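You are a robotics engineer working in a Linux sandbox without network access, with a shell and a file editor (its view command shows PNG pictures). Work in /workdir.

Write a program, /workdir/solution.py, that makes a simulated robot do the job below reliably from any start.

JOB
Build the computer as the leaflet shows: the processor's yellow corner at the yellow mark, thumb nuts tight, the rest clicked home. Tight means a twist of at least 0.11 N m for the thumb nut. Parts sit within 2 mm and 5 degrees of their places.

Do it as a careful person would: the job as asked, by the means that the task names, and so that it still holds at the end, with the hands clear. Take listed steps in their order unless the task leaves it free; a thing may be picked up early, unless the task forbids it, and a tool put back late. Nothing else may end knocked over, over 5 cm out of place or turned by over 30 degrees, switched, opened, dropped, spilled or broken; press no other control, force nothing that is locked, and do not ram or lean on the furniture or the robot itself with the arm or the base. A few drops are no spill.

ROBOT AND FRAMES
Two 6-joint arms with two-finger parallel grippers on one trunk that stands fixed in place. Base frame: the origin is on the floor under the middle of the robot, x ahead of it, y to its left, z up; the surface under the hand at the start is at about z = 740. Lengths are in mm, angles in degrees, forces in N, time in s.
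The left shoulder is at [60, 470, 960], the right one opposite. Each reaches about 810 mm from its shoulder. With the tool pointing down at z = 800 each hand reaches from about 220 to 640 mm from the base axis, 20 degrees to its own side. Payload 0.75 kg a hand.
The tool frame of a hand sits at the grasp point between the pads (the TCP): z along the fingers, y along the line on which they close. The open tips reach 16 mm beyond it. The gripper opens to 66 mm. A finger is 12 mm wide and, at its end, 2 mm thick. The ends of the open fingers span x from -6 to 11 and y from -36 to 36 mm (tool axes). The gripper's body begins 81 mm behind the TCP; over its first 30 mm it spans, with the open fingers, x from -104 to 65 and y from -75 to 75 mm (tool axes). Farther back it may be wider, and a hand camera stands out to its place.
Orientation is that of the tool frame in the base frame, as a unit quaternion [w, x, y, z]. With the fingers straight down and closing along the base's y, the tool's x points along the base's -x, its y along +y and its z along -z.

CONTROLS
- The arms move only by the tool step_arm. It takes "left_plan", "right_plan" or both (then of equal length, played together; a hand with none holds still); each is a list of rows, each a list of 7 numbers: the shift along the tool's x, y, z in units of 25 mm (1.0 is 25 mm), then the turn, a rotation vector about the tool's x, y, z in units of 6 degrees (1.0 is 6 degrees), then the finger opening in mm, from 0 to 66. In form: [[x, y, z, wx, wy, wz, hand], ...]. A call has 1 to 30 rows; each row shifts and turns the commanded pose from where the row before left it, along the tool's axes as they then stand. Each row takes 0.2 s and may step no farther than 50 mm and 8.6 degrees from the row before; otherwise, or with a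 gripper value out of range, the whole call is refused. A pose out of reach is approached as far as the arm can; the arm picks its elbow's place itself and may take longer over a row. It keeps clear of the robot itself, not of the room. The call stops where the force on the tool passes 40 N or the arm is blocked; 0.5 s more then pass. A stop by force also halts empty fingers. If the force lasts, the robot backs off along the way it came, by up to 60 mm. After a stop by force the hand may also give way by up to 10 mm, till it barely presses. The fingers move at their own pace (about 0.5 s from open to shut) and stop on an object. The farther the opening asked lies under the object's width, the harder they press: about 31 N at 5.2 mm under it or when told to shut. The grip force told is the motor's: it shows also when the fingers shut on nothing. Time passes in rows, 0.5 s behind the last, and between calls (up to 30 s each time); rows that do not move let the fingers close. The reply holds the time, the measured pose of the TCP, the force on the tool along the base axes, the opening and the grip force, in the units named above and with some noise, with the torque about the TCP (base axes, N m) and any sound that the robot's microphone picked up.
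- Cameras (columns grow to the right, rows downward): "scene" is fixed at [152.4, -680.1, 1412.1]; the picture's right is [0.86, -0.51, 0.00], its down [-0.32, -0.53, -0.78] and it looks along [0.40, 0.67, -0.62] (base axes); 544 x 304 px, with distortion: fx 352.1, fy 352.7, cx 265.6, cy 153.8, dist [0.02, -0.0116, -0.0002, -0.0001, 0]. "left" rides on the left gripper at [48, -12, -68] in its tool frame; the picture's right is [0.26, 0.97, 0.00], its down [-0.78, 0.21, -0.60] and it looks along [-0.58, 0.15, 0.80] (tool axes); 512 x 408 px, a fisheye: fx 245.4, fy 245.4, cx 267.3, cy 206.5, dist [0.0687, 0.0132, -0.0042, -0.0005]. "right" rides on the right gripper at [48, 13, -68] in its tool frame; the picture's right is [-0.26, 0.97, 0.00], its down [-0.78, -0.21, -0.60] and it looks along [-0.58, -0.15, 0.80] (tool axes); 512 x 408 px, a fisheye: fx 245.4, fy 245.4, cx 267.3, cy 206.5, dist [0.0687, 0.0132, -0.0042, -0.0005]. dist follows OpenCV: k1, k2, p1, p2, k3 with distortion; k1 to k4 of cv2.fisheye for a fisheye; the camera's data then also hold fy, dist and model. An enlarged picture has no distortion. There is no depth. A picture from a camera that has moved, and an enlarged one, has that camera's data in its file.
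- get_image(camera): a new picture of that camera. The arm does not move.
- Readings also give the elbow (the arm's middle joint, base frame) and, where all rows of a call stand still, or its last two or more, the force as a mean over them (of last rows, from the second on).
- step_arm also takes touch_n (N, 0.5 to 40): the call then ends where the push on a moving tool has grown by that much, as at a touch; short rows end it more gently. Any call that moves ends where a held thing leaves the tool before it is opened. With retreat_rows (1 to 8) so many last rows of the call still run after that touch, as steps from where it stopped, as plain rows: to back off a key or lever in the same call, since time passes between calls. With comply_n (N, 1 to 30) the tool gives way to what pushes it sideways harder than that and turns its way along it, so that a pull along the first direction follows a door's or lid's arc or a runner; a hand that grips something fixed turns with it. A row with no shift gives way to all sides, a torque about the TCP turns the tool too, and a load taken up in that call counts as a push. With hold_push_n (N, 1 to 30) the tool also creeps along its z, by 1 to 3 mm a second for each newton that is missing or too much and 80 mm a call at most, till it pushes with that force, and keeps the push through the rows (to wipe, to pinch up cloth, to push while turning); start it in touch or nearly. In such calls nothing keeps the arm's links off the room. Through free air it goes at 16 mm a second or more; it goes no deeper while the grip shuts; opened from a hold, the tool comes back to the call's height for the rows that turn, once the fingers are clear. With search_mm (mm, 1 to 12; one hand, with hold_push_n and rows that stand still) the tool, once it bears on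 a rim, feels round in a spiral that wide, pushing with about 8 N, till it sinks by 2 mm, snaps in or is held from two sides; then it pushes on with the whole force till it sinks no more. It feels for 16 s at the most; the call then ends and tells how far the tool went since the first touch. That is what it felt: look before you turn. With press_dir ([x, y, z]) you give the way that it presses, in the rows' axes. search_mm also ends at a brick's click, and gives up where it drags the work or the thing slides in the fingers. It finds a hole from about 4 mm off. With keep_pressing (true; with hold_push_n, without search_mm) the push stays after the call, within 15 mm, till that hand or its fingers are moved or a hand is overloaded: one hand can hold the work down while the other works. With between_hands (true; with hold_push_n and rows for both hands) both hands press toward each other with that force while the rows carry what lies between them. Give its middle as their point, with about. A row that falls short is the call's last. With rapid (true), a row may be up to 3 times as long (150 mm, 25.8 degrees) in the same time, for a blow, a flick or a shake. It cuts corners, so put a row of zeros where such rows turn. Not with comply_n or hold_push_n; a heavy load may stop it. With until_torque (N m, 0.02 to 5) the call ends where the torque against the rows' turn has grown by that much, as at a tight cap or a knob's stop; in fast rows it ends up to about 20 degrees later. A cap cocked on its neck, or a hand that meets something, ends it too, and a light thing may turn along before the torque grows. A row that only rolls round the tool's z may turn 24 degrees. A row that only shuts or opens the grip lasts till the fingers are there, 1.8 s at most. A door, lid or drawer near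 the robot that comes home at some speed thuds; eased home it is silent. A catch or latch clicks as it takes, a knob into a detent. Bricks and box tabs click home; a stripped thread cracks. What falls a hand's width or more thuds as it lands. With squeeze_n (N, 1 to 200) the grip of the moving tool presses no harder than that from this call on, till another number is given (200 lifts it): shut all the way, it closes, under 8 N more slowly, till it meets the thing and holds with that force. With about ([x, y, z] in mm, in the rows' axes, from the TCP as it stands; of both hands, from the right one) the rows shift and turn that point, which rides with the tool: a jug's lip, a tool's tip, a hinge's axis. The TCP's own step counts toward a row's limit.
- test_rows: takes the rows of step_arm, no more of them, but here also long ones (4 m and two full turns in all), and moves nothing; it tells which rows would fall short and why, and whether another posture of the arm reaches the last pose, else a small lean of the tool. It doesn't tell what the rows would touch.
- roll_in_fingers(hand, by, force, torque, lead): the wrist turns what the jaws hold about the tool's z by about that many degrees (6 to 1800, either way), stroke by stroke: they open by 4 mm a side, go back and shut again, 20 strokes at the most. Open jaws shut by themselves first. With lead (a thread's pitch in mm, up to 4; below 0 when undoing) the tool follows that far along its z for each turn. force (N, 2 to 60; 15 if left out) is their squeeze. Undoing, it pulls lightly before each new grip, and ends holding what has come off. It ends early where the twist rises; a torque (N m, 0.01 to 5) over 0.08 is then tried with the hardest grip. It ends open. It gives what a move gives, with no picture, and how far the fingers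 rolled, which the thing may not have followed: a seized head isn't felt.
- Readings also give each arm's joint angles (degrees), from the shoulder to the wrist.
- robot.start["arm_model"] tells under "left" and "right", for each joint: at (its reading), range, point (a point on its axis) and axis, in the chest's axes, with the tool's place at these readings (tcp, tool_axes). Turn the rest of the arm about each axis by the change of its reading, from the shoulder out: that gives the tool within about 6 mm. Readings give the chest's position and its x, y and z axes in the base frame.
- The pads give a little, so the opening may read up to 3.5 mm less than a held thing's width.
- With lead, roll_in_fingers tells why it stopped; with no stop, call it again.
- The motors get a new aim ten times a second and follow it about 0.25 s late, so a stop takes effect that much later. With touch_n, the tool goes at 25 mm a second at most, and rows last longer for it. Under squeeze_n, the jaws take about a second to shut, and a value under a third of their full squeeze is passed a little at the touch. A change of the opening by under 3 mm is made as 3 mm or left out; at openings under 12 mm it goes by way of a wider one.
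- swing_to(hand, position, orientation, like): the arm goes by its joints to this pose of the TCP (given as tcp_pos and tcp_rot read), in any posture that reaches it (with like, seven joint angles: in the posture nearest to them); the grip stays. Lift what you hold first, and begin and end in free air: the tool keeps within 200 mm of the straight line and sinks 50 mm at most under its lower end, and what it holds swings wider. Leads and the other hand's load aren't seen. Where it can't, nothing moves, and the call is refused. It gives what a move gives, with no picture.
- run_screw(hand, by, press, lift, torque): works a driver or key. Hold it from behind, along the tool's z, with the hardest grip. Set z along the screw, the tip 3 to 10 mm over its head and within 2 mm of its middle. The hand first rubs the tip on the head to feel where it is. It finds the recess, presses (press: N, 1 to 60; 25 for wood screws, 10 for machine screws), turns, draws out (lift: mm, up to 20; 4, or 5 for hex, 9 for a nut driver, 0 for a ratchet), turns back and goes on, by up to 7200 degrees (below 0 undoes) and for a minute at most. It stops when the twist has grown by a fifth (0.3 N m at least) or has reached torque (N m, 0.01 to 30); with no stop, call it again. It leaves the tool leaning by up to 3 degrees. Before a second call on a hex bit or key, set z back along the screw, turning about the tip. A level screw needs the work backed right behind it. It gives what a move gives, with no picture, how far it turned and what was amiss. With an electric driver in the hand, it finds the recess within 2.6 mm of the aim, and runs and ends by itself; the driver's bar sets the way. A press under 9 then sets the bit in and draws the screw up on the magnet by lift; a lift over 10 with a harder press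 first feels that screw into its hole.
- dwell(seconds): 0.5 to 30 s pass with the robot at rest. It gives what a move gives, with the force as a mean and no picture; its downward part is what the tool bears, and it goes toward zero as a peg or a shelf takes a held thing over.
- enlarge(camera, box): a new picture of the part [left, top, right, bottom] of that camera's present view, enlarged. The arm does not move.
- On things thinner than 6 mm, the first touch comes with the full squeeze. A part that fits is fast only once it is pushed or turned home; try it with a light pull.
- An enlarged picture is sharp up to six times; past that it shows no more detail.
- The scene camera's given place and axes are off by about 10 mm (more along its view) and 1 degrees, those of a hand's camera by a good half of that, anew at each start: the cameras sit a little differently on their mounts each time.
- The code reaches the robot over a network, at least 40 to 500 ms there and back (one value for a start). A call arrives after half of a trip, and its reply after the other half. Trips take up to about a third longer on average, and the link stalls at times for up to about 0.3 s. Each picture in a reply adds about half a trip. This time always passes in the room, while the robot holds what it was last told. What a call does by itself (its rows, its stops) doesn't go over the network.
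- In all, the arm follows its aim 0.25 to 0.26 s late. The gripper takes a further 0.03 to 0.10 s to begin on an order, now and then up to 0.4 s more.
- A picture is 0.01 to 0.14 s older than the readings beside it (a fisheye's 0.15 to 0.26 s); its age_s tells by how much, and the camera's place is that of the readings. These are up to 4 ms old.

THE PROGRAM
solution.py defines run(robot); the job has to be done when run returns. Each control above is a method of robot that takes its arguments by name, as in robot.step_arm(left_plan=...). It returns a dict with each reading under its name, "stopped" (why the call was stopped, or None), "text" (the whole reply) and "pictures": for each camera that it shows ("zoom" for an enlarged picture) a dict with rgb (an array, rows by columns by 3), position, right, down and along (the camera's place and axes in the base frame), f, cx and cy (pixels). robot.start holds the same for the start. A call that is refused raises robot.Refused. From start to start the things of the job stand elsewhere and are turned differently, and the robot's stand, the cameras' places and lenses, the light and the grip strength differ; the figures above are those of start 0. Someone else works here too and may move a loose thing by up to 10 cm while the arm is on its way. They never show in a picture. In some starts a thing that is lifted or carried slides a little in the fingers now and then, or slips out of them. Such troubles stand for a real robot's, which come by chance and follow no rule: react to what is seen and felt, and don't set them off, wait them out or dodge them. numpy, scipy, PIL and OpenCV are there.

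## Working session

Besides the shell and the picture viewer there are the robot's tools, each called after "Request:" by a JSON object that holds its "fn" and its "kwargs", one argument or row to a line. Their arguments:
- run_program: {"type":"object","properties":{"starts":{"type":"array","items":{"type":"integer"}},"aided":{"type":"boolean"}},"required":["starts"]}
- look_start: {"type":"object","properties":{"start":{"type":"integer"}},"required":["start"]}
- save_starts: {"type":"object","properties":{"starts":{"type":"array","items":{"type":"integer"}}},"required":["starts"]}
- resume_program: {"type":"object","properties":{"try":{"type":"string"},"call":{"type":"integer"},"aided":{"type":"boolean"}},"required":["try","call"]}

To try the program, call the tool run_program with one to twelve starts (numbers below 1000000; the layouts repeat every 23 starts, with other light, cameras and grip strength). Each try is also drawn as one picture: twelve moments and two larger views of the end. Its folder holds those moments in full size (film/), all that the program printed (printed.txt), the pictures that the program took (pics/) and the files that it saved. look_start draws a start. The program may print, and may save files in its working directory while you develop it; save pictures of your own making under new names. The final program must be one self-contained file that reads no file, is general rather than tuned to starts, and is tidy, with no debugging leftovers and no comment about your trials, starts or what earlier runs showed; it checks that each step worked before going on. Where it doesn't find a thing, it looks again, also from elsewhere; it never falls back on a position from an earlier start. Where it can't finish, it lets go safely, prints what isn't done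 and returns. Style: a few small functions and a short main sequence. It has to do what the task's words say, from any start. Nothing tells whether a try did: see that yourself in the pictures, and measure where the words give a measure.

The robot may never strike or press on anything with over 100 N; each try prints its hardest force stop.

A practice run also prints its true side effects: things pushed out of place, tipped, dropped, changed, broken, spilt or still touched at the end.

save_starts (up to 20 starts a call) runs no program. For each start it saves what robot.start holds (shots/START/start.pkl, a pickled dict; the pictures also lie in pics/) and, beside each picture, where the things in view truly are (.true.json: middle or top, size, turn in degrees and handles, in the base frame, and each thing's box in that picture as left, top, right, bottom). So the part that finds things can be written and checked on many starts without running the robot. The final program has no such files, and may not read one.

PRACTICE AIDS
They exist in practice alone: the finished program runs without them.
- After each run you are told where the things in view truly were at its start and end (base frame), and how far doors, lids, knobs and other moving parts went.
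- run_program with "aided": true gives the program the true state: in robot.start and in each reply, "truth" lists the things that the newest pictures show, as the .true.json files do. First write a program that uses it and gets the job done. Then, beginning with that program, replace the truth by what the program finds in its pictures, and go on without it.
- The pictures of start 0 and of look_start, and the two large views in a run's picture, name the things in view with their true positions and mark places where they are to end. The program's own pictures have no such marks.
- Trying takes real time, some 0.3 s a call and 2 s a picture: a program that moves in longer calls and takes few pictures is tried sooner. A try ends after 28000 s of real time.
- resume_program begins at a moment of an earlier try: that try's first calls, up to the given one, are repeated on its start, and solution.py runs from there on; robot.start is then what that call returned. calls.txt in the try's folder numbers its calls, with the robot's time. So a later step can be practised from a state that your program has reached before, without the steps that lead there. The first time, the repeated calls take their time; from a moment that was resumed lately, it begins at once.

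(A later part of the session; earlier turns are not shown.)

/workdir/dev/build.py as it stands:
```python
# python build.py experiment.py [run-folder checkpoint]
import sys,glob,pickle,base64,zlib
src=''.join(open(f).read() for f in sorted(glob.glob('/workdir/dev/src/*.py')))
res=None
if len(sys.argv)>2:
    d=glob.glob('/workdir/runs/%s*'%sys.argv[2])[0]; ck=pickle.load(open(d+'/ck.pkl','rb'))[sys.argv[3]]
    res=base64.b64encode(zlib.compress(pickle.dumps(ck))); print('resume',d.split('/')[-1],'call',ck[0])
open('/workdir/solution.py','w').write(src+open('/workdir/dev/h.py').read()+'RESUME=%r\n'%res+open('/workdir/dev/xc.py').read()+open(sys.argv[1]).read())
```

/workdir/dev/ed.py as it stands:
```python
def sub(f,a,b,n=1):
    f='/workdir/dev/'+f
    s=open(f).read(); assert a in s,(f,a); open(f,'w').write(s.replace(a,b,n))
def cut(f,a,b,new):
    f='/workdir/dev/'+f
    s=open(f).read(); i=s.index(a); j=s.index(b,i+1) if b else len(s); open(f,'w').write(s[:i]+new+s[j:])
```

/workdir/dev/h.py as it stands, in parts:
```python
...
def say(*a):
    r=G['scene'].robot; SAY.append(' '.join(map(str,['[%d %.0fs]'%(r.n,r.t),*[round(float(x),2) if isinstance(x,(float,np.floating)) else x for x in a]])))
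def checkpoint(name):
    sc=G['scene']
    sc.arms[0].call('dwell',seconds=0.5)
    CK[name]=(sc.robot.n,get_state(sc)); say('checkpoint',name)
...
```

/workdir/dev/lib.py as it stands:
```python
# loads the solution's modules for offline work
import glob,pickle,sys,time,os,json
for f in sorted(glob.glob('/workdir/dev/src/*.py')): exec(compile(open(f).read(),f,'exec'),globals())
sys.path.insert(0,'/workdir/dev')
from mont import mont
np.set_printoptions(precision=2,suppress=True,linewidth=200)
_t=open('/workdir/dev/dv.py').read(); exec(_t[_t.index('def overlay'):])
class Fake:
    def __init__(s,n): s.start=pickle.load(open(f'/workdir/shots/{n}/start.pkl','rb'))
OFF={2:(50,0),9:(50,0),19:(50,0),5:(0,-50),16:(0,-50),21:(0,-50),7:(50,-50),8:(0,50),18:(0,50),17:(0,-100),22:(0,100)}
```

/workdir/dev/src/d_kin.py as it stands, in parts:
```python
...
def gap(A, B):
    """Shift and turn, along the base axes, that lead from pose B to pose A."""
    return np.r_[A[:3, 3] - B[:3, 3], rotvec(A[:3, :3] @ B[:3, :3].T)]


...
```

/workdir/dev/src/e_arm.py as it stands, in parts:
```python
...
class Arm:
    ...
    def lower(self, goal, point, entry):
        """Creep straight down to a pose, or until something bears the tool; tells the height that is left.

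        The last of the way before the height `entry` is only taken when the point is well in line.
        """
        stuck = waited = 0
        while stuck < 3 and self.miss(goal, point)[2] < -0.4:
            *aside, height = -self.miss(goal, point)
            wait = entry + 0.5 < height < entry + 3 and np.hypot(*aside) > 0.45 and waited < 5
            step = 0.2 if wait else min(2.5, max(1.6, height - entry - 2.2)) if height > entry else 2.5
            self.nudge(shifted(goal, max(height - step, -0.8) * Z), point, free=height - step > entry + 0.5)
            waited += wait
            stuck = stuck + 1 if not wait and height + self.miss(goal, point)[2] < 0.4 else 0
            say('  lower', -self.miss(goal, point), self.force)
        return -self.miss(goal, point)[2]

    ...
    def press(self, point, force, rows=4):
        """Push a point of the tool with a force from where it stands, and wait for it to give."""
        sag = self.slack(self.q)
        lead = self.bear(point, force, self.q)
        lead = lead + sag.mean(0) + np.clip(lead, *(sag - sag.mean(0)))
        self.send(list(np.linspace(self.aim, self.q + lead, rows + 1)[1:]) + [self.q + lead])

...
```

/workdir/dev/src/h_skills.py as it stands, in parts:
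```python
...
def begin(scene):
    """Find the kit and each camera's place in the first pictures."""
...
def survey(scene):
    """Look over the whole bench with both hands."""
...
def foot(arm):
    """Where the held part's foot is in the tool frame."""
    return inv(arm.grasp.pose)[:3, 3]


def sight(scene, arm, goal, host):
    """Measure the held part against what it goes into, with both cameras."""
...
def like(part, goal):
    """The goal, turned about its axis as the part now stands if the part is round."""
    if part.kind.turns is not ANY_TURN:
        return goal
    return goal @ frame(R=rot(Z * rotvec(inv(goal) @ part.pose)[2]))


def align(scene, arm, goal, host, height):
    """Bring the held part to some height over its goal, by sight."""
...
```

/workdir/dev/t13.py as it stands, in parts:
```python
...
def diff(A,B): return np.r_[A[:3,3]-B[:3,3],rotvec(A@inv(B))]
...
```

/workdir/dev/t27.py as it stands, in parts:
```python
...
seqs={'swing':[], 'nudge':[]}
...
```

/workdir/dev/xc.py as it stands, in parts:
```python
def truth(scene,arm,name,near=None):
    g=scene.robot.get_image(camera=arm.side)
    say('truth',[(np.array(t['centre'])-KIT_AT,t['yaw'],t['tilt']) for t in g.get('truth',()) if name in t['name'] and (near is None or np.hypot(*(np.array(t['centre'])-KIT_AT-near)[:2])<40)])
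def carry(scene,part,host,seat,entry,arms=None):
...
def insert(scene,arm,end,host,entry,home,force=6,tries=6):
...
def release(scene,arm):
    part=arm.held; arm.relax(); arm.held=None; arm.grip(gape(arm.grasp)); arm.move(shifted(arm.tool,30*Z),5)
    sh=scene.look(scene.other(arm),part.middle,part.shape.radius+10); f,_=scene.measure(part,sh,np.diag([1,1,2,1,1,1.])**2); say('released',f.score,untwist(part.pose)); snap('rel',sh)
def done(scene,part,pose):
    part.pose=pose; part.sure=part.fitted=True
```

```bash
cd /workdir/dev; cat > t29.py <<'E'
from t27 import *
for k in seqs: seqs[k]=[s for s in seqs[k] if s[2][0][2]>40]
# how does the wrist's lead (little friction) evolve? regress the IK-error proxy on its past and on the aim's step
for kind in seqs:
  rows=[];ys=[]
  for side,aim,q,use in seqs[kind]:
    lead=aim-q; lead=lead-lead.mean(0); da=np.diff(aim,axis=0); dq=np.diff(q,axis=0)
    for i in np.flatnonzero(use[1:]):
        rows.append(np.r_[lead[i],da[i],np.tanh(dq[i]/.1),1]); ys.append(lead[i+1])
  A=np.array(rows); Y_=np.array(ys); c=np.linalg.lstsq(A,Y_,rcond=None)[0]
  print(kind,len(A),'std',Y_.std(0),'res',(Y_-A@c).std(0)); print(c.T)
E
python t29.py; sed -n 1,12p /workdir/runs/033_start52/calls.txt | cut -c1-250; tail -5 /workdir/runs/033_start52/calls.txt | cut -c1-250
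```

```text
swing 390 std [0.31 0.86 0.45 0.22 0.22 0.34] res [0.16 0.2  0.19 0.15 0.16 0.19]
[[ 0.08  0.03  0.02 -0.01 -0.    0.1   0.17  0.   -0.   -0.08  0.02  0.02  0.15  0.   -0.01  0.05 -0.02 -0.   -0.01]
 [ 0.13  0.71 -0.13  0.07 -0.12 -0.05  0.09  0.7  -0.1   0.03  0.05 -0.01 -0.06 -0.04  0.12 -0.01 -0.03  0.01  0.  ]
 [-0.19 -0.11  0.45 -0.04 -0.07  0.04 -0.07 -0.13  0.51 -0.01 -0.1  -0.01  0.04  0.14 -0.05  0.01  0.08  0.02  0.  ]
 [-0.22  0.02  0.02  0.22 -0.04 -0.06 -0.14  0.01  0.02  0.29 -0.   -0.07  0.13  0.   -0.02 -0.09  0.02  0.07 -0.01]
 [ 0.17  0.13 -0.2   0.07  0.1  -0.01  0.06  0.15 -0.14  0.04  0.21  0.03 -0.03 -0.17  0.15 -0.02 -0.07 -0.03  0.01]
 [ 0.2  -0.02  0.   -0.15  0.01  0.14  0.11 -0.    0.   -0.15 -0.01  0.32 -0.12 -0.02  0.01  0.09  0.01  0.    0.  ]]
nudge 180 std [0.31 0.34 0.57 0.22 0.33 0.39] res [0.05 0.08 0.22 0.08 0.15 0.11]
[[ 0.96  0.02  0.01 -0.02 -0.   -0.    1.04  0.01  0.02  0.2   0.02  0.06 -0.18 -0.   -0.   -0.    0.    0.01  0.  ]
 [-0.07  0.99  0.09 -0.11  0.08 -0.02 -0.05  0.27 -0.62 -0.93 -0.75 -0.57  0.   -0.21 -0.01  0.    0.04 -0.01 -0.01]
 [ 0.12 -0.18  0.33  0.41 -0.56  0.15  0.53 -0.25  0.44  1.53  0.18  0.63 -0.07  0.1  -0.13 -0.04 -0.16  0.02 -0.  ]
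 [-0.12 -0.05 -0.07  0.8  -0.08 -0.03 -0.61  0.63  0.62  1.84  0.6   1.18  0.14 -0.01 -0.   -0.07  0.01  0.02 -0.01]
 [-0.02  0.08  0.16 -0.19  1.01 -0.12  0.11 -0.12 -0.23 -2.21 -0.04 -1.45  0.05 -0.05  0.09  0.01  0.02 -0.01  0.  ]
 [ 0.42  0.11  0.14 -0.21  0.12  0.6   0.79 -0.7  -0.68 -0.57 -0.71 -0.17 -0.26 -0.01 -0.01 -0.08  0.01 -0.15  0.02]]
1 4.7 s swing_to
2 7.8 s step_arm
3 9.7 s step_arm
4 12.2 s step_arm
5 13.5 s step_arm
6 14.6 s step_arm
7 15.8 s step_arm
8 16.9 s step_arm
9 18.1 s step_arm
10 19.3 s step_arm
11 20.5 s step_arm
12 21.6 s step_arm
200 289.6 s step_arm
201 290.7 s step_arm
202 292.7 s dwell
203 293.9 s swing_to
204 298.6 s step_arm
```

```bash
cd /workdir/dev; cat x1.py x3.py t22.py; tail -30 /workdir/runs/032_start52/say.txt | cut -c1-220
```

```text
def experiment(scene):
    part=scene.parts[0]
    arm,end=carry(scene,part,B,13.5)
    assert insert(scene,arm,end,11)
    sight(scene,arm,end); release(scene,arm)
    part.pose=B; part.sure=part.fitted=True
    checkpoint('board')
    part=scene.parts[5]; scene.parts[6].seen=scene.parts[6].sure=False
    arm,end=carry(scene,part,B@frame((-90,-90,2)),11.5,[scene.arms[1]])
    checkpoint('nut over')
    arm.lower(end@arm.grasp.pose,foot(arm))
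    sight(scene,arm,end)
    checkpoint('nut on')
def experiment(scene):
    nut=scene.parts[4]; seat=scene.end
    arm, sweep = plan_strokes(scene, nut, seat)
    for a in scene.arms: a.read(scene.robot.start)
    say(scene.robot.start['text'])
    say(arm.q,gap(arm.tool,shifted(sweep[0],RUN*Z)),arm.width,arm.force)
    for k in range(2):
        snap('s',[scene.picture(scene.arms[1],nut.middle,70)]); truth(scene,scene.arms[1],'nut',nut.middle)
        if k==0:
            arm.opening=32
            arm.swing(arm.solve(shifted(sweep[0],RUN*Z))+arm.slack(arm.q).mean(0))
            arm.settle(shifted(sweep[0],RUN*Z),within=(1,1.5,2))
            path=[arm.solve(shifted(tool, RUN*Z - Z), arm.q) for tool in sweep + sweep[-1:]]
            say(np.array(path))
            arm.follow(path, False, opening=0)
            say(arm.q,gap(arm.tool,shifted(sweep[-1],RUN*Z)),arm.width,arm.force)
exec(open('vw.py').read().split("if __name__")[0])
def face(shot,origin,u,v,ur,vr,ppm,grid=5):
    a=np.arange(*ur,1/ppm); b=np.arange(*vr,1/ppm)[::-1]
    P=origin+a[None,:,None]*u+b[:,None,None]*v
    im=cv2.remap(shot.rgb[:,:,::-1].copy(),shot.project(P).astype(np.float32),None,cv2.INTER_CUBIC)
    im=(255*(im/255.)**.65).astype(np.uint8)
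    for x in np.arange(np.ceil(ur[0]/grid)*grid,ur[1],grid):
        c=int(round((x-ur[0])*ppm)); im[::6,min(c,im.shape[1]-1)]=(0,255,255); cv2.putText(im,'%g'%x,(c-8,11),0,.38,(255,255,255),1,cv2.LINE_AA)
    for y in np.arange(np.ceil(vr[0]/grid)*grid,vr[1],grid):
        r=len(b)-1-int(round((y-vr[0])*ppm)); im[r,::6]=(0,255,255); cv2.putText(im,'%g'%y,(0,r+4),0,.38,(255,255,255),1,cv2.LINE_AA)
    return im
def side(shot,origin,ur,vr,ppm,grid=5):
    d=origin-shot.pose[:3,3]; return face(shot,origin,unit(np.cross(d,Z)),Z,ur,vr,ppm,grid)
if __name__=='__main__':
    L=load('026'); ims=[]
    for i in (0,3,12,13):
        sc,sh=unpack(L[i]); p=sc.parts[5 if i==0 else 3].pose[:3,3]
        if i==13: p=np.array([135,130,20.])
        ims.append(side(sh[-1],p,(-15,15),(-14,54),12))
    show(np.hstack(ims))
right_tcp_pos: [590.5, -50.7, 977.9]
right_tcp_rot: [-0.307, 0.699, 0.512, 0.395]
right_force: [0.5, -0.7, -0.5]
right_moment: [0.0, 0.0, -0.06]
right_grip_width: 65.9
right_grasp_force: 0.1
right_joint angles: [27.6, 43.8, 0.0, 57.3, 59.2, 47.0, 105.0]
right_elbow: [282.0, -354.1, 1134.9]
left joints allow a turn about the tool's z of: [250.0, -90.0]
chest position: [0.3, 0.1, 959.9]
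chest axes: [[1.0, 0.0, 0.0], [0.0, 1.0, 0.0], [0.0, 0.0, 1.0]]
[293 0s] [-43.08  66.58  35.45  43.8   60.77 -79.4 ] [ 0.29  1.05 -1.13  0.27  0.26  0.09] 32.4 [-3.1  4.1  1.6]
[295 0s] truth [(array([134., 130.,  46.]), -89.0, 0)]
[297 613s] [[ -43.15   66.33   35.99   44.04   60.27  -79.93]
 [ -42.23   60.87   47.03   45.25   50.92  -78.35]
 [ -41.08   57.08   54.71   45.87   42.68  -75.1 ]
 [ -39.72   54.23   60.48   45.5    35.08  -70.28]
 [ -38.16   52.1    64.8    43.34   28.04  -63.26]
 [ -36.43   50.57   67.89   37.85   21.7   -52.62]
 [ -34.58   49.61   69.84   26.32   16.57  -35.74]
 [ -32.65   49.18   70.71    6.24   13.76  -10.19]
 [ -30.71   49.28   70.51  -17.31   14.46   18.84]
 [ -28.81   49.91   69.23  -34.12   18.33   41.07]
 [ -27.     51.08   66.85  137.04  -26.96 -124.8 ]
 [ -25.33   52.83   63.31  133.07  -33.6  -115.78]
 [ -23.84   55.22   58.47  131.72  -40.86 -109.71]
 [ -23.84   55.22   58.47  131.72  -40.86 -109.71]]
[299 623s] [ -22.74   55.12   58.31  131.89  -40.44 -110.2 ] [ 8.87 11.    1.32 -0.12 -0.29  1.65] 16.2 [ 4.   0.  -0.2]
[301 623s] truth [(array([143., 138.,  46.]), -169.0, 0)]
[301 623s] end
```

```bash
cd /workdir/dev; python - <<'E'
from ed import *
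sub('src/e_arm.py','np.hypot(*aside) > 0.45 and waited < 5','np.hypot(*aside) > 0.7 and waited < 3')
E
cat > x5.py <<'E'
import os,re
def push(scene,arm,end,forces=(6,12,18,24,30)):
    for f in forces:
        arm.press(foot(arm),-f*Z); say('press',f,gap(arm.held.pose,end),arm.force,arm.width,arm.q[1])
def one(scene,i,host,seat,entry,go=True,forces=(6,12,18,24,30)):
    part=scene.parts[i]
    arm,end=carry(scene,part,host,seat,entry)
    align(scene,arm,end,host,entry+6)
    checkpoint('over%d'%i)
    if not go: return
    end=like(arm.held,end)
    arm.lower(end@arm.grasp.pose,foot(arm),entry)
    sight(scene,arm,end,host)
    push(scene,arm,end,forces)
    sight(scene,arm,end,host)
    release(scene,arm); done(scene,part,end); truth(scene,arm,part.kind.name.split()[-1],part.middle)
    checkpoint('in%d'%i)
def experiment(scene):
    k=int(re.findall(r'\d+',os.getcwd())[-1]); say(os.getcwd())
    begin(scene); survey(scene)
    plate,board=scene.parts[:2]
    for p in scene.parts[4:8]: p.sure=False
    job={29:'A',52:'A',75:'B',98:'C',121:'D',144:'E'}.get(k,'A')
    if job!='D':
        arm,end=carry(scene,board,plate,(45,40,18),11)
        assert insert(scene,arm,end,plate,11,2)
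        release(scene,arm); done(scene,board,end); checkpoint('board')
    if job=='A':
        one(scene,2,board,(42,12,4),2.4); one(scene,3,board,(42,12,8),10.5,forces=(6,)); one(scene,8,scene.parts[3],(0,0,32),4)
    if job=='B':
        one(scene,10,board,(31,-65,2),6); one(scene,11,board,(31,-87,2),6)
    if job=='C': one(scene,12,board,(-88,38,2),7,False)
    if job=='E': one(scene,13,board,(-52,10,2),7,False)
    if job=='D':
        one(scene,14,plate,(-30,-110,11),17); one(scene,15,plate,(95,-94,10),22); one(scene,16,plate,(95,-126,10),22)
E
python build.py x5.py
```

```text
(no output)
```

Request:
{"fn": "run_program", "kwargs": {
  "starts": [52,75,98,121,144],
  "aided": true
}}

```text
start 52: the program ran to its end; ended at 508 s after 309 calls; force stops 0; side effects: none; picture: runs/035_start52/film.png
truly, at the start (base frame, mm): green motherboard middle [550.0, 270.0, 775.0], turned -90.0 degrees; processor middle [385.0, 190.0, 760.0], turned -90.0 degrees; copper cooler middle [385.0, 310.0, 766.0], turned -90.0 degrees; thumb nut middle [380.0, 115.0, 769.0], turned -90.0 degrees; thumb nut middle [380.0, 63.0, 769.0], turned -90.0 degrees; thumb nut middle [380.0, 11.0, 769.0], turned -90.0 degrees; thumb nut middle [318.0, -50.0, 753.0], turned -169.0 degrees; cooler fan middle [380.0, -110.0, 755.0], turned -90.0 degrees; purple heat sink middle [365.0, -205.0, 755.0], turned -90.0 degrees; memory stick middle [590.0, -215.0, 768.0], turned -90.0 degrees; memory stick middle [590.0, -260.0, 768.0], turned -90.0 degrees; graphics card middle [480.0, -338.0, 787.0], turned -90.0 degrees; sound card middle [415.0, -341.0, 780.0], turned -90.0 degrees; teal drive middle [610.0, -320.0, 798.0], turned -90.0 degrees; teal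 drive middle [610.0, -380.0, 798.0], turned -90.0 degrees; green power button middle [360.0, -310.0, 761.0], turned -90.0 degrees
truly, at the end (base frame, mm): green motherboard middle [544.0, 20.0, 781.0], turned -90.0 degrees; processor middle [586.0, 33.0, 772.0], turned -90.0 degrees; copper cooler middle [586.0, 33.0, 793.0], turned -90.0 degrees; thumb nut middle [380.0, 115.0, 769.0], turned -90.0 degrees; thumb nut middle [380.0, 63.0, 769.0], turned -90.0 degrees; thumb nut middle [380.0, 11.0, 769.0], turned -90.0 degrees; thumb nut middle [317.0, -49.0, 753.0], turned 137.0 degrees; cooler fan middle [586.0, 33.0, 814.0], turned 1.0 degrees; purple heat sink middle [365.0, -205.0, 755.0], turned -90.0 degrees; memory stick middle [590.0, -215.0, 768.0], turned -90.0 degrees; memory stick middle [590.0, -260.0, 768.0], turned -90.0 degrees; graphics card middle [480.0, -338.0, 787.0], turned -90.0 degrees; sound card middle [415.0, -341.0, 780.0], turned -90.0 degrees; teal drive middle [610.0, -320.0, 798.0], turned -90.0 degrees; teal drive middle [610.0, -380.0, 798.0], turned -90.0 degrees; green power button middle [360.0, -310.0, 761.0], turned -90.0 degrees

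start 75: the program ran to its end; ended at 407 s after 342 calls; force stops 0; side effects: none; picture: runs/035_start75/film.png
truly, at the start (base frame, mm): green motherboard middle [550.0, 270.0, 775.0], turned -90.0 degrees; processor middle [385.0, 190.0, 760.0], turned -90.0 degrees; copper cooler middle [385.0, 310.0, 766.0], turned -90.0 degrees; thumb nut middle [380.0, 115.0, 769.0], turned -90.0 degrees; thumb nut middle [380.0, 63.0, 769.0], turned -90.0 degrees; thumb nut middle [380.0, 11.0, 769.0], turned -90.0 degrees; thumb nut middle [318.0, -50.0, 753.0], turned -169.0 degrees; cooler fan middle [380.0, -110.0, 755.0], turned -90.0 degrees; purple heat sink middle [365.0, -205.0, 755.0], turned -90.0 degrees; memory stick middle [590.0, -215.0, 768.0], turned -90.0 degrees; memory stick middle [590.0, -260.0, 768.0], turned -90.0 degrees; graphics card middle [480.0, -337.0, 787.0], turned -90.0 degrees; sound card middle [415.0, -341.0, 780.0], turned -90.0 degrees; teal drive middle [610.0, -320.0, 798.0], turned -90.0 degrees; teal drive middle [610.0, -380.0, 798.0], turned -90.0 degrees; green power button middle [360.0, -310.0, 761.0], turned -90.0 degrees
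truly, at the end (base frame, mm): green motherboard middle [545.0, 21.0, 781.0], turned -90.0 degrees; processor middle [385.0, 190.0, 760.0], turned -90.0 degrees; copper cooler middle [385.0, 310.0, 766.0], turned -90.0 degrees; thumb nut middle [380.0, 115.0, 769.0], turned -90.0 degrees; thumb nut middle [380.0, 11.0, 769.0], turned -90.0 degrees; thumb nut middle [317.0, -48.0, 753.0], turned 137.0 degrees; cooler fan middle [380.0, -110.0, 755.0], turned -90.0 degrees; purple heat sink middle [365.0, -205.0, 755.0], turned -90.0 degrees; memory stick middle [576.0, -45.0, 788.0], turned -90.0 degrees; memory stick middle [578.0, -80.0, 787.0], turned -90.0 degrees; graphics card middle [480.0, -337.0, 787.0], turned -90.0 degrees; sound card middle [415.0, -341.0, 780.0], turned -90.0 degrees; teal drive middle [610.0, -320.0, 798.0], turned -90.0 degrees; teal drive middle [610.0, -380.0, 798.0], turned -90.0 degrees; green power button middle [360.0, -310.0, 761.0], turned -90.0 degrees; computer frame middle [545.0, -20.0, 764.0], turned -90.0 degrees

start 98: the program ran to its end; ended at 157 s after 122 calls; force stops 0; side effects: pc sound is still touched; picture: runs/035_start98/film.png
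truly, at the start (base frame, mm): green motherboard middle [550.0, 270.0, 775.0], turned -90.0 degrees; processor middle [385.0, 190.0, 760.0], turned -90.0 degrees; copper cooler middle [385.0, 310.0, 766.0], turned -90.0 degrees; thumb nut middle [380.0, 115.0, 769.0], turned -90.0 degrees; thumb nut middle [380.0, 63.0, 769.0], turned -90.0 degrees; thumb nut middle [380.0, 11.0, 769.0], turned -90.0 degrees; thumb nut middle [318.0, -50.0, 753.0], turned -169.0 degrees; cooler fan middle [380.0, -110.0, 755.0], turned -90.0 degrees; purple heat sink middle [365.0, -205.0, 755.0], turned -90.0 degrees; memory stick middle [590.0, -215.0, 768.0], turned -90.0 degrees; memory stick middle [590.0, -260.0, 768.0], turned -90.0 degrees; graphics card middle [480.0, -337.0, 787.0], turned -90.0 degrees; sound card middle [415.0, -341.0, 780.0], turned -90.0 degrees; teal drive middle [610.0, -320.0, 798.0], turned -90.0 degrees; teal drive middle [610.0, -380.0, 798.0], turned -90.0 degrees; green power button middle [360.0, -310.0, 761.0], turned -90.0 degrees
truly, at the end (base frame, mm): green motherboard middle [545.0, 21.0, 781.0], turned -90.0 degrees; processor middle [385.0, 190.0, 760.0], turned -90.0 degrees; copper cooler middle [385.0, 310.0, 766.0], turned -90.0 degrees; thumb nut middle [380.0, 115.0, 769.0], turned -90.0 degrees; thumb nut middle [380.0, 63.0, 769.0], turned -90.0 degrees; thumb nut middle [380.0, 11.0, 769.0], turned -90.0 degrees; thumb nut middle [317.0, -48.0, 753.0], turned 137.0 degrees; cooler fan middle [380.0, -110.0, 755.0], turned -90.0 degrees; purple heat sink middle [365.0, -205.0, 755.0], turned -90.0 degrees; memory stick middle [590.0, -215.0, 768.0], turned -90.0 degrees; memory stick middle [590.0, -260.0, 768.0],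 turned -90.0 degrees; graphics card middle [480.0, -337.0, 787.0], turned -90.0 degrees; sound card middle [457.0, 54.0, 814.0], turned -91.0 degrees; teal drive middle [610.0, -320.0, 798.0], turned -90.0 degrees; teal drive middle [610.0, -380.0, 798.0], turned -90.0 degrees; green power button middle [360.0, -310.0, 761.0], turned -90.0 degrees

start 121: the program ran to its end; ended at 315 s after 223 calls; force stops 0; side effects: none; picture: runs/035_start121/film.png
truly, at the start (base frame, mm): green motherboard middle [550.0, 270.0, 775.0], turned -90.0 degrees; processor middle [385.0, 190.0, 760.0], turned -90.0 degrees; copper cooler middle [385.0, 310.0, 766.0], turned -90.0 degrees; thumb nut middle [380.0, 115.0, 769.0], turned -90.0 degrees; thumb nut middle [380.0, 63.0, 769.0], turned -90.0 degrees; thumb nut middle [380.0, 11.0, 769.0], turned -90.0 degrees; thumb nut middle [318.0, -50.0, 753.0], turned -169.0 degrees; cooler fan middle [380.0, -110.0, 755.0], turned -90.0 degrees; purple heat sink middle [365.0, -205.0, 755.0], turned -90.0 degrees; memory stick middle [590.0, -215.0, 768.0], turned -90.0 degrees; memory stick middle [590.0, -260.0, 768.0], turned -90.0 degrees; graphics card middle [480.0, -337.0, 787.0], turned -90.0 degrees; sound card middle [415.0, -341.0, 780.0], turned -90.0 degrees; teal drive middle [610.0, -320.0, 798.0], turned -90.0 degrees; teal drive middle [610.0, -380.0, 798.0], turned -90.0 degrees; green power button middle [360.0, -310.0, 761.0], turned -90.0 degrees
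truly, at the end (base frame, mm): green motherboard middle [550.0, 270.0, 775.0], turned -90.0 degrees; processor middle [385.0, 190.0, 760.0], turned -90.0 degrees; copper cooler middle [385.0, 310.0, 766.0], turned -90.0 degrees; thumb nut middle [380.0, 115.0, 769.0], turned -90.0 degrees; thumb nut middle [380.0, 63.0, 769.0], turned -90.0 degrees; thumb nut middle [380.0, 11.0, 769.0], turned -90.0 degrees; thumb nut middle [317.0, -48.0, 753.0], turned 137.0 degrees; cooler fan middle [380.0, -110.0, 755.0], turned -90.0 degrees; purple heat sink middle [365.0, -205.0, 755.0], turned -90.0 degrees; memory stick middle [590.0, -215.0, 768.0], turned -90.0 degrees; memory stick middle [590.0, -260.0, 768.0], turned -90.0 degrees; graphics card middle [480.0, -337.0, 787.0], turned -90.0 degrees; sound card middle [415.0, -341.0, 780.0], turned -90.0 degrees; teal drive middle [595.0, -112.0, 808.0], turned -90.0 degrees; teal drive middle [595.0, -146.0, 808.0], turned -90.0 degrees; green power button middle [470.0, -130.0, 773.0], turned -90.0 degrees

start 144: the program ran to its end; ended at 168 s after 146 calls; force stops 0; side effects: pc gpu is still touched; picture: runs/035_start144/film.png
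truly, at the start (base frame, mm): green motherboard middle [550.0, 270.0, 775.0], turned -90.0 degrees; processor middle [385.0, 190.0, 760.0], turned -90.0 degrees; copper cooler middle [385.0, 310.0, 766.0], turned -90.0 degrees; thumb nut middle [380.0, 115.0, 769.0], turned -90.0 degrees; thumb nut middle [380.0, 63.0, 769.0], turned -90.0 degrees; thumb nut middle [380.0, 11.0, 769.0], turned -90.0 degrees; thumb nut middle [318.0, -50.0, 753.0], turned -169.0 degrees; cooler fan middle [380.0, -110.0, 755.0], turned -90.0 degrees; purple heat sink middle [365.0, -205.0, 755.0], turned -90.0 degrees; memory stick middle [590.0, -215.0, 768.0], turned -90.0 degrees; memory stick middle [590.0, -260.0, 768.0], turned -90.0 degrees; graphics card middle [480.0, -337.0, 787.0], turned -90.0 degrees; sound card middle [415.0, -341.0, 780.0], turned -90.0 degrees; teal drive middle [610.0, -320.0, 798.0], turned -90.0 degrees; teal drive middle [610.0, -380.0, 798.0], turned -90.0 degrees; green power button middle [360.0, -310.0, 761.0], turned -90.0 degrees
truly, at the end (base frame, mm): green motherboard middle [546.0, 20.0, 781.0], turned -90.0 degrees; processor middle [385.0, 190.0, 760.0], turned -90.0 degrees; copper cooler middle [385.0, 310.0, 766.0], turned -90.0 degrees; thumb nut middle [380.0, 115.0, 769.0], turned -90.0 degrees; thumb nut middle [380.0, 63.0, 769.0], turned -90.0 degrees; thumb nut middle [380.0, 11.0, 769.0], turned -90.0 degrees; thumb nut middle [317.0, -48.0, 753.0], turned 137.0 degrees; cooler fan middle [380.0, -110.0, 755.0], turned -90.0 degrees; purple heat sink middle [365.0, -205.0, 755.0], turned -90.0 degrees; memory stick middle [590.0, -215.0, 768.0], turned -90.0 degrees; memory stick middle [590.0, -260.0, 768.0],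 turned -90.0 degrees; graphics card middle [493.0, 28.0, 817.0], turned -90.0 degrees; sound card middle [415.0, -341.0, 780.0], turned -90.0 degrees; teal drive middle [610.0, -320.0, 798.0], turned -90.0 degrees; teal drive middle [610.0, -380.0, 798.0], turned -90.0 degrees; green power button middle [360.0, -310.0, 761.0], turned -90.0 degrees
```

```bash
cd /workdir/runs; awk '/checkpoint board/{f=1} f' 035_start52/say.txt | grep -v "lower\|settled" | cut -c1-200
```

```text
[81 146s] checkpoint board
[81 146s] processor left 1.74 [ -9.05   0.    11.46 166.3    0.    68.88] 45.0 0
[85 160s] build 0.58 [ 0.03 -1.67  0.    0.   -0.    0.22]
[93 176s] pick look 0.67 [-115.01  208.76    9.95    0.14   -0.18    0.11]
[96 180s] pick look 0.67 [-115.04  208.73    9.93    0.21   -0.21    0.14]
[98 186s] at grasp True [ 0.41 -0.14 -0.37 -0.78 -0.36  0.18]
[99 188s] gripped 36.5 [-0.6   0.53 -0.61 -0.6  -0.47  0.43] [1.1 0.6 1.2]
[102 190s] lifted True 36.5 [ 0.01  0.22 -0.16 -1.74 -0.46  0.57] [-115.82  207.72   36.13   -1.39   -0.62    0.45] [ 0.7 -1.6 -1.4]
[109 200s] sight True True [ 3.22 -4.31 18.77 -1.03 -0.92 -0.51] [ 3.21 -4.24 19.07 -0.98 -0.5  -0.56]
[116 208s] sight True True [-0.49 -1.73  8.61 -0.11 -0.59 -0.24] [-0.5  -1.7   8.77  0.12 -0.17 -0.26]
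[123 216s] sight True True [-0.38 -2.33  9.22  0.39 -0.05 -0.94] [-0.35 -2.12 10.11  0.5   0.36 -0.98]
[131 226s] sight True True [-0.85 -0.92  8.27 -0.19 -0.42 -0.23] [-0.47 -0.85  8.07  0.04  0.15 -0.26]
[132 231s] checkpoint over2
[144 241s] sight True True [ 1.29 -0.92  2.43  0.23 -1.2   0.56] [ 1.33 -0.81  2.8   0.45 -0.72  0.49]
[145 247s] press 6 [ 2.38  1.19  2.58  0.49 -0.69  1.06] [-2.7  3.9 11. ] 36.5 65.72
[146 249s] press 12 [ 2.29  1.14  2.21  0.31 -0.68  1.27] [ 0.6  1.1 15.6] 36.5 65.78
[147 251s] press 18 [ 2.12  1.06  1.92  0.22 -0.58  1.46] [ 0.9  1.5 20.3] 36.5 65.89
[148 253s] press 24 [ 2.27  0.92  1.65  0.13 -0.53  1.45] [ 0.8 -1.1 28.6] 36.5 65.93
[149 255s] press 30 [ 2.19  0.81  1.46  0.04 -0.39  1.44] [ 2.7 -1.1 31.8] 36.5 65.93
[153 255s] sight True True [ 1.2  -0.85  2.06  0.34 -1.08  1.34] [ 1.04 -0.77  2.57 -0.12 -0.51  1.23]
[158 264s] released 0.55 [87.43 51.02 21.52  0.22  0.05  0.56]
[159 264s] truth [(array([87., 51., 24.]), -90.0, 0)]
[160 269s] checkpoint in2
[160 269s] cooler left 2.43 [ -0.99   9.41  29.33 103.32 -93.03  48.18] 50.0 -6
[166 289s] build 0.69 [ 0.37  1.13  0.01 -0.    0.    0.14]
[172 299s] pick look 0.7 [-115.71  330.37   -0.02   -0.1    -0.33   -0.01]
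[175 304s] pick look 0.69 [-115.83  330.38   -0.02   -0.29   -0.24    0.04]
[176 308s] at grasp True [ 0.31 -0.49  0.56 -0.34  0.17 -0.04]
[177 310s] gripped 52.4 [ 1.52 -0.29  0.55 -0.35  0.05 -0.01] [-1.  -1.1  3.5]
[180 312s] lifted True 52.4 [ 1.46  0.88 -0.39 -0.54 -0.54  2.62] [-118.5   330.64   22.22   -0.82   -0.21    2.2 ] [ 1.2 -0.3 -5. ]
[187 322s] sight True True [-7.12 -4.92 18.32  0.92  0.63 -0.63] [-7.3  -4.94 18.07  1.08  0.83 -0.77]
[192 329s] sight True True [-2.25 -1.63 17.15 -0.12 -0.02 -0.37] [-2.04 -1.42 18.1   0.01  0.03 -0.39]
[200 339s] sight True True [-1.79  2.19 12.28  0.69  0.37  0.28] [-1.17  1.59 11.68  0.75 -0.47  0.71]
[206 346s] sight True True [-1.49 -1.66 17.29 -1.37  0.43 -0.47] [-1.82 -1.56 16.94 -1.25  0.67 -0.66]
[211 358s] checkpoint over3
[230 375s] sight True True [-0.07 -0.8   1.5   0.9  -0.85  0.91] [-0.21 -0.65  1.67  1.   -0.61  0.77]
[231 382s] press 6 [ 0.97  1.41  0.44  1.38 -0.57  0.77] [-2.5  1.4  7.1] 52.1 64.85
[235 382s] sight True True [-0.28 -0.63  0.43 -0.36 -0.78  0.81] [-0.36 -0.59  0.4  -0.3  -0.7   0.75]
[240 392s] released 0.52 [88.03 52.33 25.93 -0.01 -0.57  0.87]
[241 392s] truth [(array([86., 52., 45.]), -89.0, 0)]
[242 396s] checkpoint in3
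[242 396s] fan left 1.04 [  0.     4.28  20.5  104.09 104.09 -37.89] 40.0 0
[245 407s] build 0.55 [-1.14 -0.59  0.    0.01  0.   -0.01]
[253 424s] pick look 0.79 [-119.96  -90.35   -0.      0.02   -0.01   -0.15]
[256 429s] pick look 0.78 [-120.34  -90.79    0.05   -0.19    0.18   -0.12]
[259 436s] at grasp True [-0.47  0.2   0.06  0.04 -0.1   0.14]
[260 437s] gripped 48.9 [ 0.    0.5   0.11  0.12 -0.1   0.19] [-0.9  1.4  0.7]
[263 440s] lifted True 48.9 [ 0.29  0.73 -0.5   0.28  0.01 -0.06] [-119.1   -93.21   28.81   -0.36   -0.09   -0.22] [ 3.  -3.1 -1.6]
[270 451s] sight True True [ 1.14 -0.85 21.15 -0.1  -0.03 -0.55] [ 0.09 -1.07 21.45 -0.04 -0.11 -0.23]
[278 462s] sight True True [-0.8   0.27 11.91 -0.22 -0.04 -0.03] [-0.45  0.75 12.38 -0.23 -0.17  0.33]
[279 468s] checkpoint over8
[293 480s] sight True True [ 0.18 -0.12  0.87 -1.33 -1.23  0.1 ] [-0.1   0.14  1.39 -1.34 -1.31  0.24]
[294 486s] press 6 [-0.14  0.83  0.3  -1.01 -1.03  0.72] [-3.2  2.1  9.7] 48.9 60.98
   #295 step_arm: heard: snap
[295 488s] press 12 [ 0.02  0.31 -0.86 -0.65 -0.98  0.84] [ 1.7 -0.8 16.3] 48.9 61.63
[296 490s] press 18 [ 0.26  0.22 -1.13 -0.55 -0.72  0.84] [ 0.3  0.2 22.8] 48.9 61.94
[297 492s] press 24 [ 0.22  0.31 -1.61 -0.71 -0.59  0.97] [ 2.4 -2.9 30.1] 48.9 61.97
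[298 494s] press 30 [-0.09  0.52 -2.03 -0.91 -0.22  1.18] [ 4.9 -3.9 32.5] 48.9 62.04
[302 494s] sight True True [-0.08  0.08 -0.36 -0.07  0.35  0.64] [-0.12  0.28 -0.05 -0.05  0.25  0.76]
[307 504s] released 0.82 [86.07 52.37 57.81  0.16 -0.09 90.55]
[308 504s] truth [(array([86., 53., 66.]), 1.0, 0)]
[309 508s] checkpoint in8
[309 508s] end
```

```bash
cd /workdir/runs; awk '/power button/{f=1} f' 035_start121/say.txt | grep -v "lower\|settled\|pick look\|at grasp\|gripped\|build" | cut -c1-200
```

```text
[24 54s] power button right 0.06 [ -1.4    2.42  33.   155.88 -90.     0.  ] 0.0 0
[41 82s] lifted True 22.4 [-1.02 -0.28 -0.35 -3.06  1.25 -0.88] [-141.28 -291.44   23.98   -3.43    1.21    0.94] [-0.3 -0.6 -0.9]
[48 90s] sight True True [-1.8   3.42 32.08  1.94  0.68  0.99] [-1.82  3.8  31.56  2.27  0.75  1.01]
[54 96s] sight True True [ 0.89 -0.08 22.89  0.27 -0.52  0.91] [ 1.23 -0.2  22.98  0.15 -1.09  0.88]
[55 100s] checkpoint over14
   #69 step_arm: heard: snap
[73 114s] sight True True [-0.36 -0.39 -1.25  2.92  1.27  0.36] [-0.96 -0.31 -1.3   2.58  1.43  0.27]
[74 119s] press 6 [-1.11 -0.6  -1.29  2.56  1.38  0.44] [-0.2  0.6 10.7] 22.4 45.49
[75 121s] press 12 [-0.98 -0.59 -1.44  2.43  1.36  0.56] [ 0.5  1.  18.1] 22.4 45.58
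[76 123s] press 18 [-1.14 -0.58 -1.87  2.2   1.28  0.76] [-1.   0.3 20.4] 22.4 45.66
[77 124s] press 24 [-0.79 -0.62 -2.43  2.18  1.17  0.84] [ 0.1  1.6 28. ] 22.4 45.7
[78 126s] press 30 [-0.73 -0.61 -2.59  2.05  1.08  1.05] [ 1.9  1.7 37.5] 22.4 45.73
[82 126s] sight True True [-0.32  0.81 -0.78  0.75  0.28  0.97] [-0.33  0.51  0.24  1.14  0.43  1.  ]
[87 134s] released 0.58 [ -30.3  -109.88   11.78   -0.05    0.44    1.74]
[88 134s] truth [(array([ -30., -110.,   25.]), -90.0, 0)]
[89 137s] checkpoint in14
[89 137s] drive right 0.39 [ -0.79   0.    94.76   0.   160.     0.  ] 20.0 0
[108 166s] lifted True 5.9 [-0.75 -3.68 -0.09 -1.89  0.15 -0.3 ] [ 109.79 -304.92   25.22   -2.02    0.16   -0.6 ] [-0.1  0.4 -1.3]
[115 174s] sight True True [-1.2   5.28 40.12  1.56 -0.96  0.54] [-1.1   5.03 41.66  1.51 -0.68  0.62]
[120 180s] sight True True [-0.31  1.4  28.54  0.29 -0.24  0.03] [ 0.07  1.15 29.14  0.19 -0.03  0.12]
[121 184s] checkpoint over15
[138 197s] sight True True [ 0.38  1.9   3.06  0.45 -0.63  0.3 ] [ 0.22  1.89  2.78  0.59 -0.21  0.28]
[139 202s] press 6 [-0.52  1.36  2.67  0.43  0.06  0.21] [-0.8 -0.3  6.3] 5.9 58.25
[140 204s] press 12 [-0.47  1.29  2.52  0.32  0.17  0.13] [ 0.9  1.1 12.5] 5.9 58.61
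   #141 step_arm: heard: snap
[141 206s] press 18 [-0.21  1.55  1.54  0.36  0.15  0.11] [ 2.3  1.8 18.1] 5.9 58.75
[142 207s] press 24 [-0.19  1.64  1.36  0.36  0.17  0.04] [ 3.   2.8 25.7] 5.9 58.83
[143 209s] press 30 [-2.62  1.46 -5.04  0.16  0.78  0.02] [ 3.4  2.7 25.3] 5.9 59.47
[147 209s] sight True True [-0.92  2.65 -2.14  1.25  1.23 -0.36] [-0.06  1.8   0.8   0.7   0.06 -0.2 ]
[152 217s] released 0.94 [ 94.93 -91.41  11.14   0.16  -0.17  -0.2 ]
[153 217s] truth [(array([ 95., -92.,  60.]), -90.0, 0)]
[154 220s] checkpoint in15
[154 220s] drive right 0.28 [  0.12   0.    94.51   0.   165.     0.  ] 15.0 0
[175 259s] lifted True 5.9 [-2.5  -4.72 -0.14 -2.45  0.94 -0.04] [ 107.87 -365.58   23.61   -2.61    1.09   -0.57] [-0.2  0.7 -1.7]
[182 268s] sight True True [-0.7   7.42 35.72  1.86 -1.15  0.66] [-0.17  7.88 34.54  1.94 -1.12  0.78]
[188 274s] sight True True [-1.11 -0.55 26.48  0.13  0.32 -0.34] [-0.62 -0.06 26.38  0.1   0.21 -0.32]
[189 278s] checkpoint over16
[207 292s] sight True True [-0.38 -1.71  0.77 -0.28  0.03 -0.45] [-0.05 -0.79  0.28 -0.05  0.09 -0.29]
[208 297s] press 6 [-0.52 -1.47 -0.04 -0.08  0.13 -0.3 ] [-0.4 -0.7  8.3] 5.9 55.93
   #209 step_arm: heard: snap
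[209 299s] press 12 [-0.3  -2.04 -1.15 -0.22  0.14 -0.27] [ 2.8  1.4 15.8] 5.9 56.08
[210 300s] press 18 [ 0.18 -1.54 -1.31 -0.08 -0.03 -0.22] [ 0.6  0.5 19.7] 5.9 55.93
[211 302s] press 24 [ 0.48 -1.43 -1.88 -0.05 -0.09 -0.14] [-1.2 -0.6 24.7] 5.9 55.94
[212 304s] press 30 [ -3.36  -1.7  -13.29  -0.3    0.74  -0.24] [ 6.6  3.8 25.3] 5.9 56.78
[216 304s] sight True True [-0.89 -1.22 -7.17  1.36  2.54 -1.37] [-0.19 -0.51 -6.58  1.32  2.19 -0.69]
[221 312s] released 0.6 [  94.83 -125.28    5.33    1.19    2.39   -0.32]
[222 312s] truth [(array([ 95., -92.,  60.]), -90.0, 0), (array([  95., -126.,   60.]), -90.0, 0)]
[223 315s] checkpoint in16
[223 315s] end
```

```bash
cd /workdir/dev; python vw.py 035_start52 | cut -c1-1800; cd ../runs; awk '/checkpoint board/{f=1} f' 035_start75/say.txt | grep -v "settled\|pick look\|at grasp\|gripped\|build" | cut -c1-160 | awk '/lower/{n++; if(n%3)next} 1' | head -90
```

```text
0:#0 begin; 1:#0 begin; 2:#3 survey; 3:#6 survey; 4:#9 survey; 5:#12 survey; 6:#15 survey; 7:#18 survey; 8:#21 survey; 9:#24 survey; 10:#29 post; 11:#33 pick; 12:#36 pick; 13:#42 held 0.81; 14:#47 held 0.74; 15:#49 watch 0.70; 16:#54 held 0.75; 17:#56 watch 0.65; 18:#61 held 0.76; 19:#63 watch 0.66; 20:#73 held 0.76; 21:#75 watch 0.65; 22:#80 rel; 23:#87 post; 24:#93 pick; 25:#96 pick; 26:#102 held 0.72; 27:#107 held 0.75; 28:#109 watch 0.74; 29:#114 held 0.70; 30:#116 watch 0.69; 31:#121 held 0.73; 32:#123 watch 0.68; 33:#129 held 0.77; 34:#131 watch 0.68; 35:#142 held 0.64; 36:#144 watch 0.57; 37:#151 held 0.61; 38:#153 watch 0.62; 39:#158 rel; 40:#168 post; 41:#172 pick; 42:#175 pick; 43:#180 held 0.65; 44:#185 held 0.63; 45:#187 watch 0.58; 46:#190 held 0.64; 47:#192 watch 0.59; 48:#198 held 0.54; 49:#200 watch 0.58; 50:#204 held 0.64; 51:#206 watch 0.58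; 52:#228 held 0.66; 53:#230 watch 0.49; 54:#233 held 0.66; 55:#235 watch 0.45; 56:#240 rel; 57:#247 post; 58:#253 pick; 59:#256 pick; 60:#263 held 0.81; 61:#268 held 0.86; 62:#270 watch 0.83; 63:#276 held 0.85; 64:#278 watch 0.73; 65:#291 held 0.89; 66:#293 watch 0.82; 67:#300 held 0.86; 68:#302 watch 0.82; 69:#307 rel
[200 229s] checkpoint board
[200 229s] memory stick right 0.7 [ -8.03   0.    31.55 171.67   0.    54.13] 35.0 0
[220 261s] lifted True 5.8 [ 0.38 -0.03 -0.43 -0.65 -3.11  0.47] [  90.32 -195.04   27.32   -0.62   -2.77    0.68] [ 1.2  0.3 -1.4]
[227 268s] sight True True [-5.08  3.67 19.64 -0.32  3.11  0.82] [-3.56  4.01 18.49  0.04  1.2   0.53]
[233 274s] sight True True [-2.02 -1.83 11.46 -1.15  3.35  0.47] [ 0.39 -1.63 12.85 -0.4   0.17 -0.05]
[240 280s] sight True True [-2.1   0.07 11.51 -0.48  2.97  0.75] [ 0.29  0.44 11.4   0.18 -0.13  0.27]
[241 284s] checkpoint over10
[244 287s]   lower [-0.3  -0.19  3.97] [-1.3 -0.4  1.4]
[247 290s]   lower [0.93 0.77 2.76] [-3.1 -2.2  4.2]
[250 293s]   lower [-0.39 -0.36 -0.55] [3.6 2.3 1.2]
[254 293s] sight True True [-2.19 -1.77  0.24 -1.02  3.48  1.17] [-1.25 -1.62  0.02 -0.79  1.22  0.76]
[255 298s] press 6 [-2.08 -1.33 -0.89 -0.76  1.3   0.77] [ 0.1 -0.2  8.2] 5.8 59.95
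[256 300s] press 12 [-2.03 -1.23 -1.24 -0.78  1.29  0.71] [ 1.2  0.2 16.7] 5.8 60.06
   #257 step_arm: heard: snap
[257 302s] press 18 [-2.08 -1.26 -2.32 -0.75  1.43  0.5 ] [-0.3 -0.2 20.3] 5.8 60.29
[258 303s] press 24 [-2.22 -1.1  -2.63 -0.69  1.66  0.37] [ 0.1 -0.9 27.2] 5.8 60.47
[259 305s] press 30 [-2.39 -1.12 -3.25 -0.5   1.82  0.21] [ 1.8  1.9 30.9] 6.0 60.51
[263 305s] sight True True [-2.44 -1.86 -2.44 -0.96  3.83  1.06] [-1.05 -1.77 -1.17 -0.49  0.84  0.55]
   #264 step_arm: heard: pop
   #265 step_arm: heard: snap
[268 313s] released 0.62 [ 74.75 -27.82  21.91  -1.43  -0.16  -0.07]
[269 313s] truth [(array([ 76., -26.,  40.]), -90.0, 0)]
[270 316s] checkpoint in10
[270 316s] memory stick right 2.52 [-15.79   0.    34.76   0.   160.     0.  ] 20.0 0
[291 350s] lifted True 5.8 [-1.83 -0.72 -1.35 -1.11 -0.04 -0.38] [  88.23 -238.58   26.89   -1.87    0.85   -0.04] [ 2.1  1.3 -1.1]
[298 357s] sight True True [-3.52  4.07 19.78 -0.47  0.71  0.55] [ 0.63  4.33 20.13 -0.47 -3.29  0.85]
[303 362s] sight True True [-2.48  0.88 11.27  0.44  3.38 -0.19] [-1.02  1.05 12.98  0.46  1.04  0.13]
[310 369s] sight True True [-1.61 -0.21  9.34  0.29  2.21 -0.34] [ 0.37 -0.12 11.1   0.24 -0.21  0.07]
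[311 373s] checkpoint over11
[314 376s]   lower [-0.19 -0.4   7.04] [ 1.6  1.  -0.7]
[317 379s]   lower [ 0.82 -0.07  4.14] [2.5 0.3 0.4]
[320 382s]   lower [1.12 0.27 3.42] [3.  2.7 3.5]
[326 384s] sight True True [-0.4   0.98  2.16  1.29  0.89  0.24] [ 0.95  1.07  4.03  1.29 -1.28  0.54]
[327 388s] press 6 [ 0.97  0.65  3.04  1.26 -1.1   0.48] [ 0.7  0.7 11.7] 5.8 62.99
[328 390s] press 12 [ 0.88  0.76  2.94  1.36 -1.16  0.59] [ 1.9  1.5 18. ] 5.8 62.77
[329 392s] press 18 [ 0.69  0.57  2.77  1.37 -1.    0.42] [-0.4 -0.4 20.8] 5.8 62.92
[330 394s] press 24 [ 0.8   0.59  2.46  1.53 -1.03  0.45] [ 2.2  1.  29.5] 5.8 62.75
[331 395s] press 30 [-0.02  0.65 -1.29  1.74 -0.81  0.47] [ 5.9  5.3 31. ] 6.0 62.78
[335 395s] sight True True [-0.17  1.16 -0.13  2.51  2.03 -0.15] [ 2.57  1.52  2.83  2.55 -2.15  0.54]
[340 403s] released 0.56 [ 79.35 -47.37  32.08   5.33  -1.36   0.97]
[341 403s] truth [(array([ 76., -25.,  40.]), -90.0, 0), (array([ 78., -60.,  39.]), -90.0, 44)]
[342 407s] checkpoint in11
[342 407s] end
```

```bash
cd /workdir/dev; python vw.py 035_start52 '[33,34,35,36,38,39]' 3 1.2 zr
```

```text
(no output)
```

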